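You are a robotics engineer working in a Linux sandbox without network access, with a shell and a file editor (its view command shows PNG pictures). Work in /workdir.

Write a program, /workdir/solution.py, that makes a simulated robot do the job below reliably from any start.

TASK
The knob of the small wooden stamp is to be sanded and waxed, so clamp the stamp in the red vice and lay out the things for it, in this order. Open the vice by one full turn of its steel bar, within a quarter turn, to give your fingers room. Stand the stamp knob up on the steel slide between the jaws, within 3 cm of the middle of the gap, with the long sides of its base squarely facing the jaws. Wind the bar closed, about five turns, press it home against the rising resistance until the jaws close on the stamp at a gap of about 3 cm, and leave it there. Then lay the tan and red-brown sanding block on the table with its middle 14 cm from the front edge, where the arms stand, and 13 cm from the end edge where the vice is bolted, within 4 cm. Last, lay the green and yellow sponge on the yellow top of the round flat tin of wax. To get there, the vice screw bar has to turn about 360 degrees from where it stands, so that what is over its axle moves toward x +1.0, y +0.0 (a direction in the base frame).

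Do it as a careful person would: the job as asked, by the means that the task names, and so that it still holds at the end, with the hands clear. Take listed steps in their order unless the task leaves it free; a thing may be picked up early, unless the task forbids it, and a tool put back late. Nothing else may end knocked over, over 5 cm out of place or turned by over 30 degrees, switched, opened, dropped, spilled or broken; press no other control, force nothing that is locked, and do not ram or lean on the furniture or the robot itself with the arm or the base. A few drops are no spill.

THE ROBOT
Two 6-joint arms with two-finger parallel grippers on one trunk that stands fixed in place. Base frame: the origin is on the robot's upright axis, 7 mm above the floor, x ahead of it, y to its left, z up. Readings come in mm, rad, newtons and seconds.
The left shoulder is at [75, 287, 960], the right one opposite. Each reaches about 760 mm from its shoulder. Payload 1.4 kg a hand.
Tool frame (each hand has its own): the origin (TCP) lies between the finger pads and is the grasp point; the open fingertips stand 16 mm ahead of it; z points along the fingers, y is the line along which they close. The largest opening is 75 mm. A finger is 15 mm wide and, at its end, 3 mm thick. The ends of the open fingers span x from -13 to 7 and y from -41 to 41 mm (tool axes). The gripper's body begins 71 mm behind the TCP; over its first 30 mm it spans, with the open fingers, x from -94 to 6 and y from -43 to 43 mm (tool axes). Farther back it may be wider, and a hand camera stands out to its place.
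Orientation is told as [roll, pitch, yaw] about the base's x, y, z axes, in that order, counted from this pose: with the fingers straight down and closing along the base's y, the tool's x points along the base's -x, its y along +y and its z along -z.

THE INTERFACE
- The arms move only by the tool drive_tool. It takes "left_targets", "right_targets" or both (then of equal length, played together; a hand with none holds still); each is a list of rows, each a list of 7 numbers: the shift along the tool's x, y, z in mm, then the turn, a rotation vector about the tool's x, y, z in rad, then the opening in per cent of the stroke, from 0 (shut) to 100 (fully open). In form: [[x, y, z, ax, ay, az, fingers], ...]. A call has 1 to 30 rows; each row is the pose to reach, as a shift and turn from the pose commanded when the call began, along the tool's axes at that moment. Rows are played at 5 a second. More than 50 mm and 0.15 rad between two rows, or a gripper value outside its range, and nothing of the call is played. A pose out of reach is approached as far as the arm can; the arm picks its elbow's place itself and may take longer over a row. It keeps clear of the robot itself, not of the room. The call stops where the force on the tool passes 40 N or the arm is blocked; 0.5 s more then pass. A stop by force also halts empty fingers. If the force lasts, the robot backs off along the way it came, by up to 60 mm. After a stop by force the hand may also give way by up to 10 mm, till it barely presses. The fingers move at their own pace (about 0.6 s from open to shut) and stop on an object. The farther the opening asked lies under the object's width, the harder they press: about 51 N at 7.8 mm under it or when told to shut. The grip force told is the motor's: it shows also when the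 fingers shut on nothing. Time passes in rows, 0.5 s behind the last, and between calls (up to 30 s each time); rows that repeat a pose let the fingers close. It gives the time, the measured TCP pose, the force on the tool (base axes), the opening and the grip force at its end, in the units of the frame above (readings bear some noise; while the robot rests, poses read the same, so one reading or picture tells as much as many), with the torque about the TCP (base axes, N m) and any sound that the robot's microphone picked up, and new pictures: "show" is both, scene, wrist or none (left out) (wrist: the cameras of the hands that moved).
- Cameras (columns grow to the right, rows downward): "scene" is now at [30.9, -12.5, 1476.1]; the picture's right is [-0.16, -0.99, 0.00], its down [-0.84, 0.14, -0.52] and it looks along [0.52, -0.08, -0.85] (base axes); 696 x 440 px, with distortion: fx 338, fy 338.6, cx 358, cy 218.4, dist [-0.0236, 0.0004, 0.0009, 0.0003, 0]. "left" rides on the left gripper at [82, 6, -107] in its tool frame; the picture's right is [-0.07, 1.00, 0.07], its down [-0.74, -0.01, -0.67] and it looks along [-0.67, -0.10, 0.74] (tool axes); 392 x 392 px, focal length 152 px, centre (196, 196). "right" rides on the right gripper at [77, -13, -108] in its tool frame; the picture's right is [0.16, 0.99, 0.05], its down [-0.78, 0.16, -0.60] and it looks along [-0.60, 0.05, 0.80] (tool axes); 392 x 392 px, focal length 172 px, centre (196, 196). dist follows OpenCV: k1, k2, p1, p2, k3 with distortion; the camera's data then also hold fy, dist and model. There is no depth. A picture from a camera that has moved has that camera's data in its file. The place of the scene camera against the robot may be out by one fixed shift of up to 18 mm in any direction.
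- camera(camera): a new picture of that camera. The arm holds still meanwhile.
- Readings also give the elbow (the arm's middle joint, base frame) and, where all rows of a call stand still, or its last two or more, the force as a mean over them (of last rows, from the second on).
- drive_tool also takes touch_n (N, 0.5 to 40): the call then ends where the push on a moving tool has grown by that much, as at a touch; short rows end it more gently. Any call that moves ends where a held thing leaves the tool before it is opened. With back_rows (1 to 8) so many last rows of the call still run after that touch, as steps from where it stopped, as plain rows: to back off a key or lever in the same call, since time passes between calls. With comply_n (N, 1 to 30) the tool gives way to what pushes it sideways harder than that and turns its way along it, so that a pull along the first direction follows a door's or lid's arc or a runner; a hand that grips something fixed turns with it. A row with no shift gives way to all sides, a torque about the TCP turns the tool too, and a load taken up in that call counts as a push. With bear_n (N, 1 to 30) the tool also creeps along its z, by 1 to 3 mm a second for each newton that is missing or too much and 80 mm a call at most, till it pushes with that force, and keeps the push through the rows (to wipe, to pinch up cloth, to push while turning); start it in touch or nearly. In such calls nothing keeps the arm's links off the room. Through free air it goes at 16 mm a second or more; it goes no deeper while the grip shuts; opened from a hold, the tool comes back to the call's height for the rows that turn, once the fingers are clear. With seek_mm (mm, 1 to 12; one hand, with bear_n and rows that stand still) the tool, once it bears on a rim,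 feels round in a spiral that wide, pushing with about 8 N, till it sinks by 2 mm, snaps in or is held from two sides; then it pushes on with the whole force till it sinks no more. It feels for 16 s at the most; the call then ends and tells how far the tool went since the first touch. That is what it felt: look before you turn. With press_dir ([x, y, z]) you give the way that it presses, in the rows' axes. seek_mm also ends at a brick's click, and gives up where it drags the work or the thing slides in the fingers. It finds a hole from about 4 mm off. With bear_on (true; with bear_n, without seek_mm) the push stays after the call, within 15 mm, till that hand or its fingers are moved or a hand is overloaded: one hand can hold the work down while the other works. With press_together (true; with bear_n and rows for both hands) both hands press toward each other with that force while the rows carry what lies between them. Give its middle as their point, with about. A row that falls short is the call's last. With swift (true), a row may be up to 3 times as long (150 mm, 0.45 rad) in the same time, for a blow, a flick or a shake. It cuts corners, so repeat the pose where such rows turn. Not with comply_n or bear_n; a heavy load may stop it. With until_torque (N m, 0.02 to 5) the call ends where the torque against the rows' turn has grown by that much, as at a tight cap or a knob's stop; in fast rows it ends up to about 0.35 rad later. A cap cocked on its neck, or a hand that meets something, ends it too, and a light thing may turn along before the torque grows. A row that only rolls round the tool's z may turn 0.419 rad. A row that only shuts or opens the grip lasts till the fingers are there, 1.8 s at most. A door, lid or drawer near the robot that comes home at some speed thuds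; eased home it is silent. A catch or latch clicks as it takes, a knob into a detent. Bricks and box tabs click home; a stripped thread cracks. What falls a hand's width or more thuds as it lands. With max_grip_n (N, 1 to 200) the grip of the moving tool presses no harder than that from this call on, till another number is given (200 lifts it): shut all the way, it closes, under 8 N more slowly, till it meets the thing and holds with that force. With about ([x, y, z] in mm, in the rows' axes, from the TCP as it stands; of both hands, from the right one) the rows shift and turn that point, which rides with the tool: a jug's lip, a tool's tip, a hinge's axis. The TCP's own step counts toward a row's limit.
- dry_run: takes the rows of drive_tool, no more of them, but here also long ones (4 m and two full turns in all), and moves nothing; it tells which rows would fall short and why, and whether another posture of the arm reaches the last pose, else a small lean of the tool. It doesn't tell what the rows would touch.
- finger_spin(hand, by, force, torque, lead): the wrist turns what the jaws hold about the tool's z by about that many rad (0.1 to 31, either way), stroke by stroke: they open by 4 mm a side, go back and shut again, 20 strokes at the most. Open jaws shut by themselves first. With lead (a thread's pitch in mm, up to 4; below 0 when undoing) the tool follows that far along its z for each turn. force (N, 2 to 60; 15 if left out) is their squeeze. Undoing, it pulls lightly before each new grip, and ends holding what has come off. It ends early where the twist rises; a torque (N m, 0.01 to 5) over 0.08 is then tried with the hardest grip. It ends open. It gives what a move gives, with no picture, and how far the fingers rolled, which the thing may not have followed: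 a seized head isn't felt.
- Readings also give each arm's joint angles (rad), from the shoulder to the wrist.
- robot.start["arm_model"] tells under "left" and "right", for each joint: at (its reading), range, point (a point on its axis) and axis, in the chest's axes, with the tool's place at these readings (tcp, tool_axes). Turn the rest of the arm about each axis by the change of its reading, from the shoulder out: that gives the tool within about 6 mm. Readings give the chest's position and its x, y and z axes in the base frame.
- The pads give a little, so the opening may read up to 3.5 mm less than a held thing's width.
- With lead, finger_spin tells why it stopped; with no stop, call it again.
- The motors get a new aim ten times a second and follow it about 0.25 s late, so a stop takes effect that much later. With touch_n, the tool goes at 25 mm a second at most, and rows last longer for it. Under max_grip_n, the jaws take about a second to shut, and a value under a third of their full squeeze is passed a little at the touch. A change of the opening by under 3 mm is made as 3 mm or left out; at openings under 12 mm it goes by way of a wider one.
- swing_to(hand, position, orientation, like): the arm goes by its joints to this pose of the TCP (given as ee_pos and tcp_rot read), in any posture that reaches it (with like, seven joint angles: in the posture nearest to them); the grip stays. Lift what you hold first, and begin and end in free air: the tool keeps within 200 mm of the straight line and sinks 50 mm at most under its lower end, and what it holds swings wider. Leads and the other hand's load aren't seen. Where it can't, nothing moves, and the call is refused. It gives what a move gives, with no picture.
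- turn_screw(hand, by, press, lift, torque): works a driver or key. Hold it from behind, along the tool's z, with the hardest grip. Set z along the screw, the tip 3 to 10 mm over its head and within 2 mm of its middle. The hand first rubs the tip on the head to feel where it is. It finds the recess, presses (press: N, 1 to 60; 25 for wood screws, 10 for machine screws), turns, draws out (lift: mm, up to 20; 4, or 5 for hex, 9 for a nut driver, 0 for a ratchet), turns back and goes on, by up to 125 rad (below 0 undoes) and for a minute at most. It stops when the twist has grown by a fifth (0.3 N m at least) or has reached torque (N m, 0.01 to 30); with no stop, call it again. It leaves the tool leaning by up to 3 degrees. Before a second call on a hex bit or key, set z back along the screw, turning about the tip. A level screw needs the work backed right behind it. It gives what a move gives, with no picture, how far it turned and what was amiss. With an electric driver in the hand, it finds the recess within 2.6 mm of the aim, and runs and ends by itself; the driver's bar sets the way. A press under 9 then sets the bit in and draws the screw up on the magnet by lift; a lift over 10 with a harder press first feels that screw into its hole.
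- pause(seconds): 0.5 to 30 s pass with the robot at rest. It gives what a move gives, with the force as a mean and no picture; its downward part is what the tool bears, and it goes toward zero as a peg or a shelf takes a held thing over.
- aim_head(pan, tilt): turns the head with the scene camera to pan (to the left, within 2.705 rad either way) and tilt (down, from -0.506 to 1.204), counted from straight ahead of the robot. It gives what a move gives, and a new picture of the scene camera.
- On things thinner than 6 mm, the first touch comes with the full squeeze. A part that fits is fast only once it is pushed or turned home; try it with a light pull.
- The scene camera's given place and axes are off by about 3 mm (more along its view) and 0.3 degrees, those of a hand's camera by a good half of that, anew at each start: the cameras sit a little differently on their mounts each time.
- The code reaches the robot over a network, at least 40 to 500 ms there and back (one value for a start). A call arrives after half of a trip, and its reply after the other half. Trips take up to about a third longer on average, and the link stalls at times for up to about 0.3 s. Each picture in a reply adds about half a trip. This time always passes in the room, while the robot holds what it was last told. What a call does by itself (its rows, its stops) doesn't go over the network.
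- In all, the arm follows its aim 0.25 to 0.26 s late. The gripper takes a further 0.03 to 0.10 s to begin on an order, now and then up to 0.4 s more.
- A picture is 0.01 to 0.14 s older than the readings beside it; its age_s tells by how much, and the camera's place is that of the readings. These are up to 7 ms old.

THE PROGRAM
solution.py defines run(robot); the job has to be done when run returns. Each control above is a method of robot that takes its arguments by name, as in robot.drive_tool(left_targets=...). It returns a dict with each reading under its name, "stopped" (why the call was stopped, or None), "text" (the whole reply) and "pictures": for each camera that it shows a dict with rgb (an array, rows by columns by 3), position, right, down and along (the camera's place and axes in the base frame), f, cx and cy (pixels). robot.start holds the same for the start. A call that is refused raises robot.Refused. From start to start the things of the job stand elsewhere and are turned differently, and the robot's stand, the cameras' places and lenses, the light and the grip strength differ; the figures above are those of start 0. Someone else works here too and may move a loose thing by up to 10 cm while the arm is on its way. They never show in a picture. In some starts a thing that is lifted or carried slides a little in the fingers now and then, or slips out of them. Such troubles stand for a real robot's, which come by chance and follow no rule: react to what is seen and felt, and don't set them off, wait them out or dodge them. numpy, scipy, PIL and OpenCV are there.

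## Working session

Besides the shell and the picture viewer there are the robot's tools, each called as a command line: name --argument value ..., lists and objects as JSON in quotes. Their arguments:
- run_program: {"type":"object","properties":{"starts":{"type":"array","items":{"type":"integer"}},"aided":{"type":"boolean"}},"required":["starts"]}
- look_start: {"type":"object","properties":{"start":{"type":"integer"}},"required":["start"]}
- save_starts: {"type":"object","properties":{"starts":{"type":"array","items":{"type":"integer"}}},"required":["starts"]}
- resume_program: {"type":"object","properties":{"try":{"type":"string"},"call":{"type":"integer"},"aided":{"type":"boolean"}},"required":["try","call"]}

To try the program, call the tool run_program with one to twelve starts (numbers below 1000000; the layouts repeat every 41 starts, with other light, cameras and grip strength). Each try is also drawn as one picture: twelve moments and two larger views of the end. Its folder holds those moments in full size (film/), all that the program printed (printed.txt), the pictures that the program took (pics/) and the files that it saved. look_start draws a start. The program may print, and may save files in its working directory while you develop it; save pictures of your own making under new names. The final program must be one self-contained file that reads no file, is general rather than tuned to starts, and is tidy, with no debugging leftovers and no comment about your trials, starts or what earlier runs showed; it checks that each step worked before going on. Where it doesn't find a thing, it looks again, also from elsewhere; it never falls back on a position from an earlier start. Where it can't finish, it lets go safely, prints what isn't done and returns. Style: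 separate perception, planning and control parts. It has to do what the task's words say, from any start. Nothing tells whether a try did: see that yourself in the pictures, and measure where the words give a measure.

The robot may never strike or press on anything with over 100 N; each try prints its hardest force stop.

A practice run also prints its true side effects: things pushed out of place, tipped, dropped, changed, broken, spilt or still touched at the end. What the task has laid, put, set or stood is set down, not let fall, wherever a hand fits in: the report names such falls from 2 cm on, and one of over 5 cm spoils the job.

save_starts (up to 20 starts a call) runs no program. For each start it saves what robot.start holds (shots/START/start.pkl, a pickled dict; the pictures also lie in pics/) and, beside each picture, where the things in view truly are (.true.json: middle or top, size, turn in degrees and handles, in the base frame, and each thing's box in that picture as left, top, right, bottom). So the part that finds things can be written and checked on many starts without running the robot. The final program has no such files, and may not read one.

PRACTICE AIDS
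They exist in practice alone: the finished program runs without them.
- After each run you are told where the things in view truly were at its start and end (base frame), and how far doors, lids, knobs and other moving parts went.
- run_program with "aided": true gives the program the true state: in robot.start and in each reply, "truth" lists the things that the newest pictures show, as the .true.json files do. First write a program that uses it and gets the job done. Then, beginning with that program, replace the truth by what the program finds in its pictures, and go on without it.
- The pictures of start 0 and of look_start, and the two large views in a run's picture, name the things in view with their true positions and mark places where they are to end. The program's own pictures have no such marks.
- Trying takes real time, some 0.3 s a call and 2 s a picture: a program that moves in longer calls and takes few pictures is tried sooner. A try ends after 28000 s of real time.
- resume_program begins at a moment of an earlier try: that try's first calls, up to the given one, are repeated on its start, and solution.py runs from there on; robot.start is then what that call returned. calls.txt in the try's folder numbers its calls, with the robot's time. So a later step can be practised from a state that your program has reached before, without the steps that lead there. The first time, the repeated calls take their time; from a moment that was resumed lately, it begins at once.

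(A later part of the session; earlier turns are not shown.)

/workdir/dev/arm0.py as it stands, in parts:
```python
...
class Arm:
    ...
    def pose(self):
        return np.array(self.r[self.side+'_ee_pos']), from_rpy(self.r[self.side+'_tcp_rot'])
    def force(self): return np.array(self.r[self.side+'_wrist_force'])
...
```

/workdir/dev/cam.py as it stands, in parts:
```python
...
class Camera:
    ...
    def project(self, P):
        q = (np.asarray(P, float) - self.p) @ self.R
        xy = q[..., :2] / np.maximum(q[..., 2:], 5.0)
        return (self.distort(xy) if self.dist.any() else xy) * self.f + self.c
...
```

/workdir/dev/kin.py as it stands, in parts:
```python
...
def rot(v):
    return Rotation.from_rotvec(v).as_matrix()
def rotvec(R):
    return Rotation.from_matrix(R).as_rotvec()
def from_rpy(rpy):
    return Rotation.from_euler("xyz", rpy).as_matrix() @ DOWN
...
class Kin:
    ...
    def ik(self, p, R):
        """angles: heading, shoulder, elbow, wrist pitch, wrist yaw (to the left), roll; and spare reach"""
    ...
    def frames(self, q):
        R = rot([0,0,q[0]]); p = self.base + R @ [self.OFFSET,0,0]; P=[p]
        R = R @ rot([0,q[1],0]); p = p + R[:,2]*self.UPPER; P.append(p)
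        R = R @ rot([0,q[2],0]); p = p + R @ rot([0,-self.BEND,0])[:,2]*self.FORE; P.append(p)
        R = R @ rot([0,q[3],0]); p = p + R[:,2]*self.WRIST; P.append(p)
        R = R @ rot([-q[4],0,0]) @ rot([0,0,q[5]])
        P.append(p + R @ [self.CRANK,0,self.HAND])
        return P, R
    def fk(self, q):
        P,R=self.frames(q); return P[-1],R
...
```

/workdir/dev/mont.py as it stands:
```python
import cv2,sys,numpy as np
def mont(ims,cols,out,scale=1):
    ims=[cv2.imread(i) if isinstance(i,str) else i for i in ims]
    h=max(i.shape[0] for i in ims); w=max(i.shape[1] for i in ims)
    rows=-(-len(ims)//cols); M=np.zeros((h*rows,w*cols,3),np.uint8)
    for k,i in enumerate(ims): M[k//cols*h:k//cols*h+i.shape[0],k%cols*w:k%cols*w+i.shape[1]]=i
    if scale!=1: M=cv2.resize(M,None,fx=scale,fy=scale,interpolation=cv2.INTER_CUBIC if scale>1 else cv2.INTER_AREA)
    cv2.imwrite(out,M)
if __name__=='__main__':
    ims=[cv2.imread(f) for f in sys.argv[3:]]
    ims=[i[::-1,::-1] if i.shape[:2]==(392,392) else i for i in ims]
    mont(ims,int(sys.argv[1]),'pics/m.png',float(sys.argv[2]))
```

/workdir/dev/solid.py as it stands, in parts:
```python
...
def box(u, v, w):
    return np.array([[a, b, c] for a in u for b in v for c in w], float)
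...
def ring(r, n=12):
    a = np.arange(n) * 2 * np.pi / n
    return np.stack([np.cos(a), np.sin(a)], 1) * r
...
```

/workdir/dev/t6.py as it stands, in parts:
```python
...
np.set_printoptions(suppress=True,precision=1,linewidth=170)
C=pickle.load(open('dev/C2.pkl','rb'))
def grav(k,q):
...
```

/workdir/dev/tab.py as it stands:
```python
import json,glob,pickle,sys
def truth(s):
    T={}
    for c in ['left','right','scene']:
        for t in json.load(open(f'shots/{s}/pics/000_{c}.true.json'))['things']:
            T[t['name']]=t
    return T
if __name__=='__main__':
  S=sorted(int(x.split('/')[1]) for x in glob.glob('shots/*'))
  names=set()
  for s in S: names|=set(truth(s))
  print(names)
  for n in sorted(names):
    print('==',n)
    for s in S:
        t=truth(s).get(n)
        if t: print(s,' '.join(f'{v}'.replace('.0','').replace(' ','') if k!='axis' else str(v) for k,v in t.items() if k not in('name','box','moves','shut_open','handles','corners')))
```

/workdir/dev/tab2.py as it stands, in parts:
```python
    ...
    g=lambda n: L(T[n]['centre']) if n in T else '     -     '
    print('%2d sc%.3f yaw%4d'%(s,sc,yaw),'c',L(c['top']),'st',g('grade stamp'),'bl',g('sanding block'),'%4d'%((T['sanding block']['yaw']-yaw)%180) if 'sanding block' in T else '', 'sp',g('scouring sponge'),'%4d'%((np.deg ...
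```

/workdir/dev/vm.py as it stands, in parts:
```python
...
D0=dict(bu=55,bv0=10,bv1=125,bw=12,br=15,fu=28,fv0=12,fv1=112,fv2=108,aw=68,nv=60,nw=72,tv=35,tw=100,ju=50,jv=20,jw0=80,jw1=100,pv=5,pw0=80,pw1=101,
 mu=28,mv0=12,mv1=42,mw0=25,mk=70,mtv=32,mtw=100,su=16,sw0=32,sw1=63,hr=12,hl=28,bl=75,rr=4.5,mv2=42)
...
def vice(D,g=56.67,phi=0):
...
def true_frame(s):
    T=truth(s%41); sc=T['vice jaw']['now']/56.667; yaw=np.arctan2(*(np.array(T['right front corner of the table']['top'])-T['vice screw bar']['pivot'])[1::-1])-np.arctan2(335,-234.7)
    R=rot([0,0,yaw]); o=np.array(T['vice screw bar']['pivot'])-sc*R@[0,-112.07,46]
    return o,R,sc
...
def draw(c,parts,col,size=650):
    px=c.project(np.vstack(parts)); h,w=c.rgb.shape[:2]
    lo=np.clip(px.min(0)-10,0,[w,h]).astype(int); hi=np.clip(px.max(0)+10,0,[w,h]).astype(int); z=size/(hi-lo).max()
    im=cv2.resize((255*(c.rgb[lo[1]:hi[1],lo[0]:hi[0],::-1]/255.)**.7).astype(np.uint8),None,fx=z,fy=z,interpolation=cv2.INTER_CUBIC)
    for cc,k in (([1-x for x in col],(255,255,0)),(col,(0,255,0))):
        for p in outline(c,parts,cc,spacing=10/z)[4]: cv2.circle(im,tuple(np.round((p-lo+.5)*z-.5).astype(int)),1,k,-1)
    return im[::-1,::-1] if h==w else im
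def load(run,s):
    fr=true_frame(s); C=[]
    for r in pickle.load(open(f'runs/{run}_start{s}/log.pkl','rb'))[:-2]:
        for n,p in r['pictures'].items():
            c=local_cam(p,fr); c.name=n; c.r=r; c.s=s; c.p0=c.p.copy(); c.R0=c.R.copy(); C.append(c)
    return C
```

View /workdir/pics/m.png

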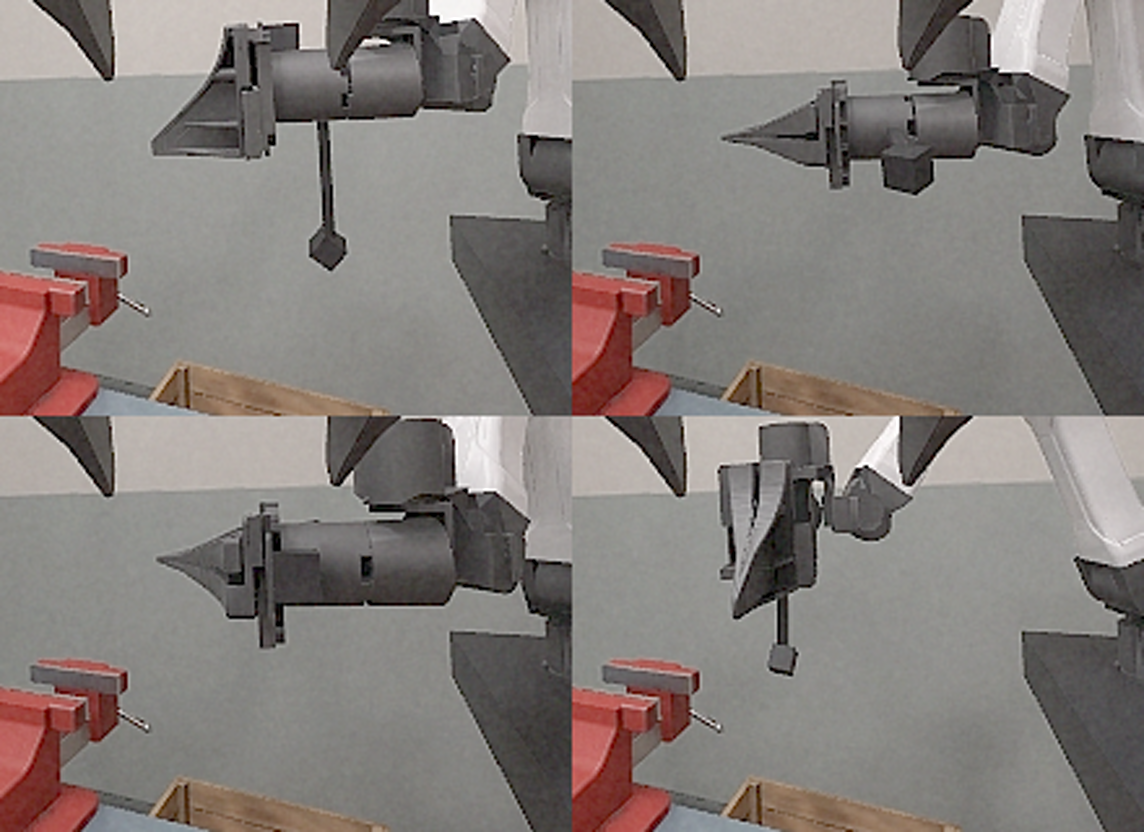

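```bash
cd /workdir
cat > dev/t7.py <<'E'
from vm import *
from mont import mont
np.set_printoptions(suppress=True,precision=2,linewidth=170)
C=pickle.load(open('dev/C2.pkl','rb'))
def grav(k,q):
    P,R=k.frames(q); out=np.array([np.cos(q[0]),np.sin(q[0]),0])
    m=[(1.5,(P[0]+P[1])/2),(1.0,(P[1]+P[2])/2),(.5,(P[2]+P[3])/2),(1.0,P[3]+R[:,2]*70)]
    return np.array([0]+[sum(a*(x-P[j])@out for a,x in m[j:])/100 for j in range(3)]+[0,0])
G=[(s,side) for s in (2,39,36) for side in ('right','left')]; D=[]
for c in C:
    if c.name=='scene': continue
    r=c.r; side=c.name; k=Kin(side); p=np.array(r[side+'_ee_pos']); R=from_rpy(r[side+'_tcp_rot']); c0=Camera(r['pictures'][side]); q=k.ik(p,R)[0]
    D.append((G.index((c.s,side)),k,q,(c0.p-p)@R,R.T@c0.R,c,true_frame(c.s),grav(k,q)))
for useg in (0,1):
  def f(x):
    e=[]; X=x[8:].reshape(6,12)
    for g,k,q,cp,cR,c,(o,Rv,sc),gr in D:
        p,R=k.fk(q+np.radians(X[g,:6]+useg*gr*np.r_[0,x[5:8],0,0])); Rv=Rv@rot([0,0,x[4]/100])
        e+=[*(p+R@(cp+X[g,6:9])-o-sc*Rv@(c.p*(1+x[0]/100)+x[1:4])),*np.degrees(rotvec(R@cR@rot(np.radians(X[g,9:]))@(Rv@c.R).T))*3]
    return np.r_[e,(X/np.repeat([3,1.5,.2],[6,3,3])).ravel(),x[:8]*.01]
  r=least_squares(f,np.zeros(80),loss='soft_l1',max_nfev=12); e=r.fun[:-80].reshape(-1,6); print(r.x[:8],e.std(0)); print(r.x[8:].reshape(6,12))
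ims=[]
for i in (3,11,5,58):
    c=C[i]; parts,col=vice({**D0,'bl':92,'hl':31},phi=np.radians(-10)); ims.append(draw(c,parts[-2:],[0,0],400))
for i in (17,12,10,22):
    c=C[i]; o,R,sc=true_frame(c.s); t=truth(c.s)['grade stamp']; ctr=(np.array(t['centre'])-o)@R/sc
    ims.append(draw(c,[ctr+box((-26,26),(-15,15),(-38,38))@(R.T@rot([0,0,np.radians(t['yaw'])])).T],[1],400))
mont(ims,4,'pics/m.png',.85)
E
time python3 dev/t7.py
```

```text
[-0.39  0.65  2.24 -8.17 -0.08 -0.   -0.    0.  ] [1.33 1.11 1.3  0.67 0.93 0.81]
[[ 0.91  1.76 -1.08  0.68 -2.71  1.55 -0.58  1.11 -1.48 -0.11  0.05 -0.01]
 [ 0.84  0.81  1.22 -1.4  -2.22  0.31 -0.93 -0.42  1.81 -0.01 -0.08 -0.03]
 [-0.64  0.1   1.83 -1.84  0.76  0.1  -0.1  -0.78 -1.15  0.01 -0.08 -0.02]
 [-1.67 -0.8   4.2  -5.63  3.36 -4.25  0.6  -0.88 -2.64 -0.07  0.11  0.16]
 [ 1.05  2.97 -3.09  3.12 -2.7  -2.9  -1.82  1.2  -1.01 -0.01 -0.13 -0.24]
 [ 0.53  2.59 -1.99  2.49 -0.24  2.19  0.02  2.55  2.69  0.49  0.16  0.03]]
[-0.66 -0.62  1.56 -4.01 -0.09  0.03 -0.03  0.34] [1.32 1.15 1.32 0.66 0.9  0.81]
[[ 0.88  0.99 -0.95  0.89 -2.7   1.53 -0.92  1.09 -1.44 -0.13  0.03 -0.02]
 [ 0.72  0.14  1.09 -1.31 -2.14  0.26 -1.27 -0.42  1.55 -0.   -0.07 -0.02]
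 [-0.57 -0.43  1.45 -1.21  0.76  0.17 -0.3  -0.88 -0.95 -0.01 -0.09 -0.04]
 [-1.77 -1.51  4.   -5.41  3.47 -4.3   0.61 -1.06 -2.44 -0.07  0.11  0.15]
 [ 1.03  2.19 -3.07  3.21 -2.67 -2.86 -2.18  1.05 -0.86  0.   -0.11 -0.29]
 [ 0.41  2.04 -2.3   2.71 -0.16  2.16 -0.52  2.34  2.58  0.45  0.19  0.02]]Traceback (most recent call last):
  File "/workdir/dev/t7.py", line 27, in <module>
    ims.append(draw(c,[ctr+box((-26,26),(-15,15),(-38,38))@(R.T@rot([0,0,np.radians(t['yaw'])])).T],[1],400))
               ~~~~^^^^^^^^^^^^^^^^^^^^^^^^^^^^^^^^^^^^^^^^^^^^^^^^^^^^^^^^^^^^^^^^^^^^^^^^^^^^^^^^^^^^^^^^^
  File "/workdir/dev/vm.py", line 43, in draw
    im=cv2.resize((255*(c.rgb[lo[1]:hi[1],lo[0]:hi[0],::-1]/255.)**.7).astype(np.uint8),None,fx=z,fy=z,interpolation=cv2.INTER_CUBIC)
cv2.error: OpenCV(4.12.0) /io/opencv/modules/imgproc/src/resize.cpp:4208: error: (-215:Assertion failed) !ssize.empty() in function 'resize'


real	0m26.791s
user	0m28.150s
sys	0m0.561s
```

View /workdir/pics/m.png

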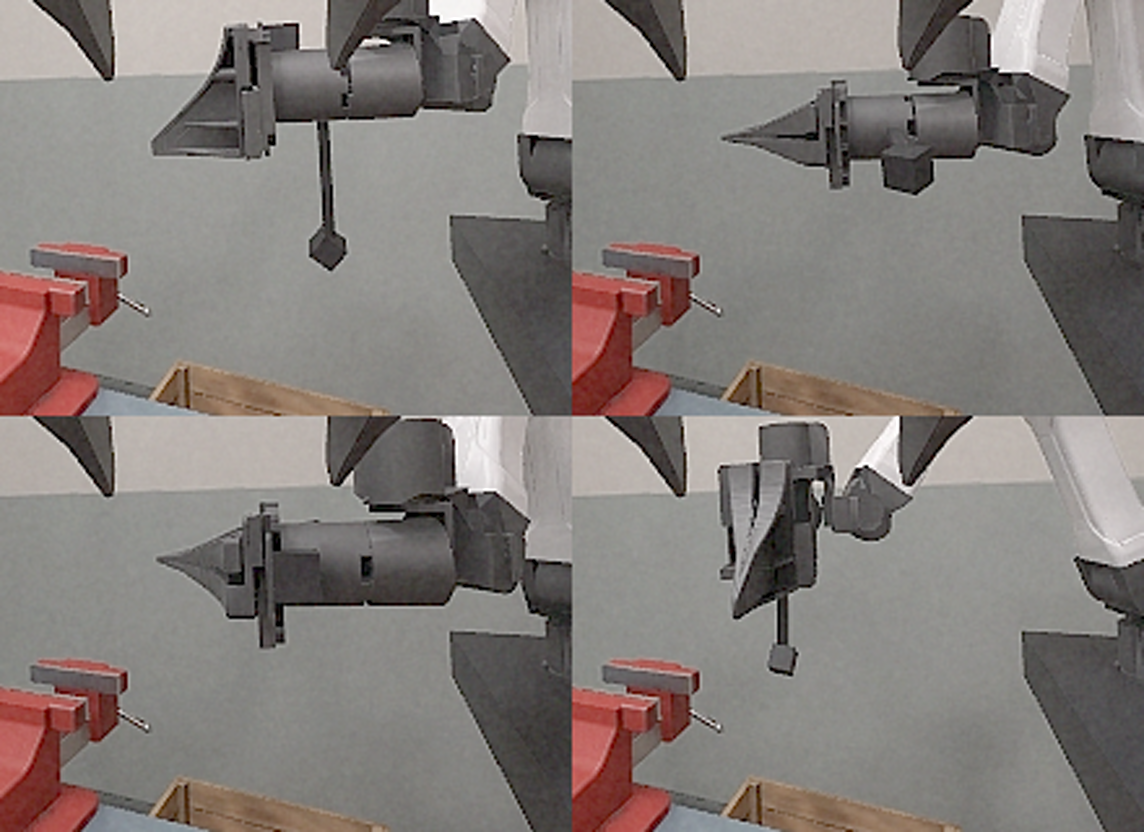

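```bash
cd /workdir; cat > dev/t8.py <<'E'
from vm import *
from mont import mont
C=pickle.load(open('dev/C2.pkl','rb'))
ims=[]
for i in (3,11,5,58):
    c=C[i]; parts,col=vice({**D0,'bl':92,'hl':31},phi=np.radians(-10)); ims.append(draw(c,parts[-2:],[0,0],400))
def lathe(prof): return np.array([[*(xy),z] for r,z in prof for xy in ring(r,16)])
S=[box((-26,26),(-15,15),(0,20)),lathe([(7,20),(7,48)]),lathe([(8,44),(12,52),(14.5,60),(15,65),(13,71),(8,75),(3,76)])]
L=[]
for c in C:
    if c.name=='scene': continue
    o,R,sc=true_frame(c.s); t=truth(c.s)['grade stamp']; ctr=(np.array(t['centre'])-o)@R/sc; ctr[2]=0
    P=[ctr+p@(R.T@rot([0,0,np.radians(t['yaw'])])).T for p in S]; px=c.project(np.vstack(P))
    if px.min()>8 and px.max()<384: L.append((np.linalg.norm(c.p-ctr),c,P))
L.sort(key=lambda x:x[0]); print(len(L))
for _,c,P in L[:4]: ims.append(draw(c,P,[1]*3,400))
mont(ims,4,'pics/m.png',.9)
E
time python3 dev/t8.py
```

```text
16
real	0m1.044s
user	0m0.817s
sys	0m0.416s
```

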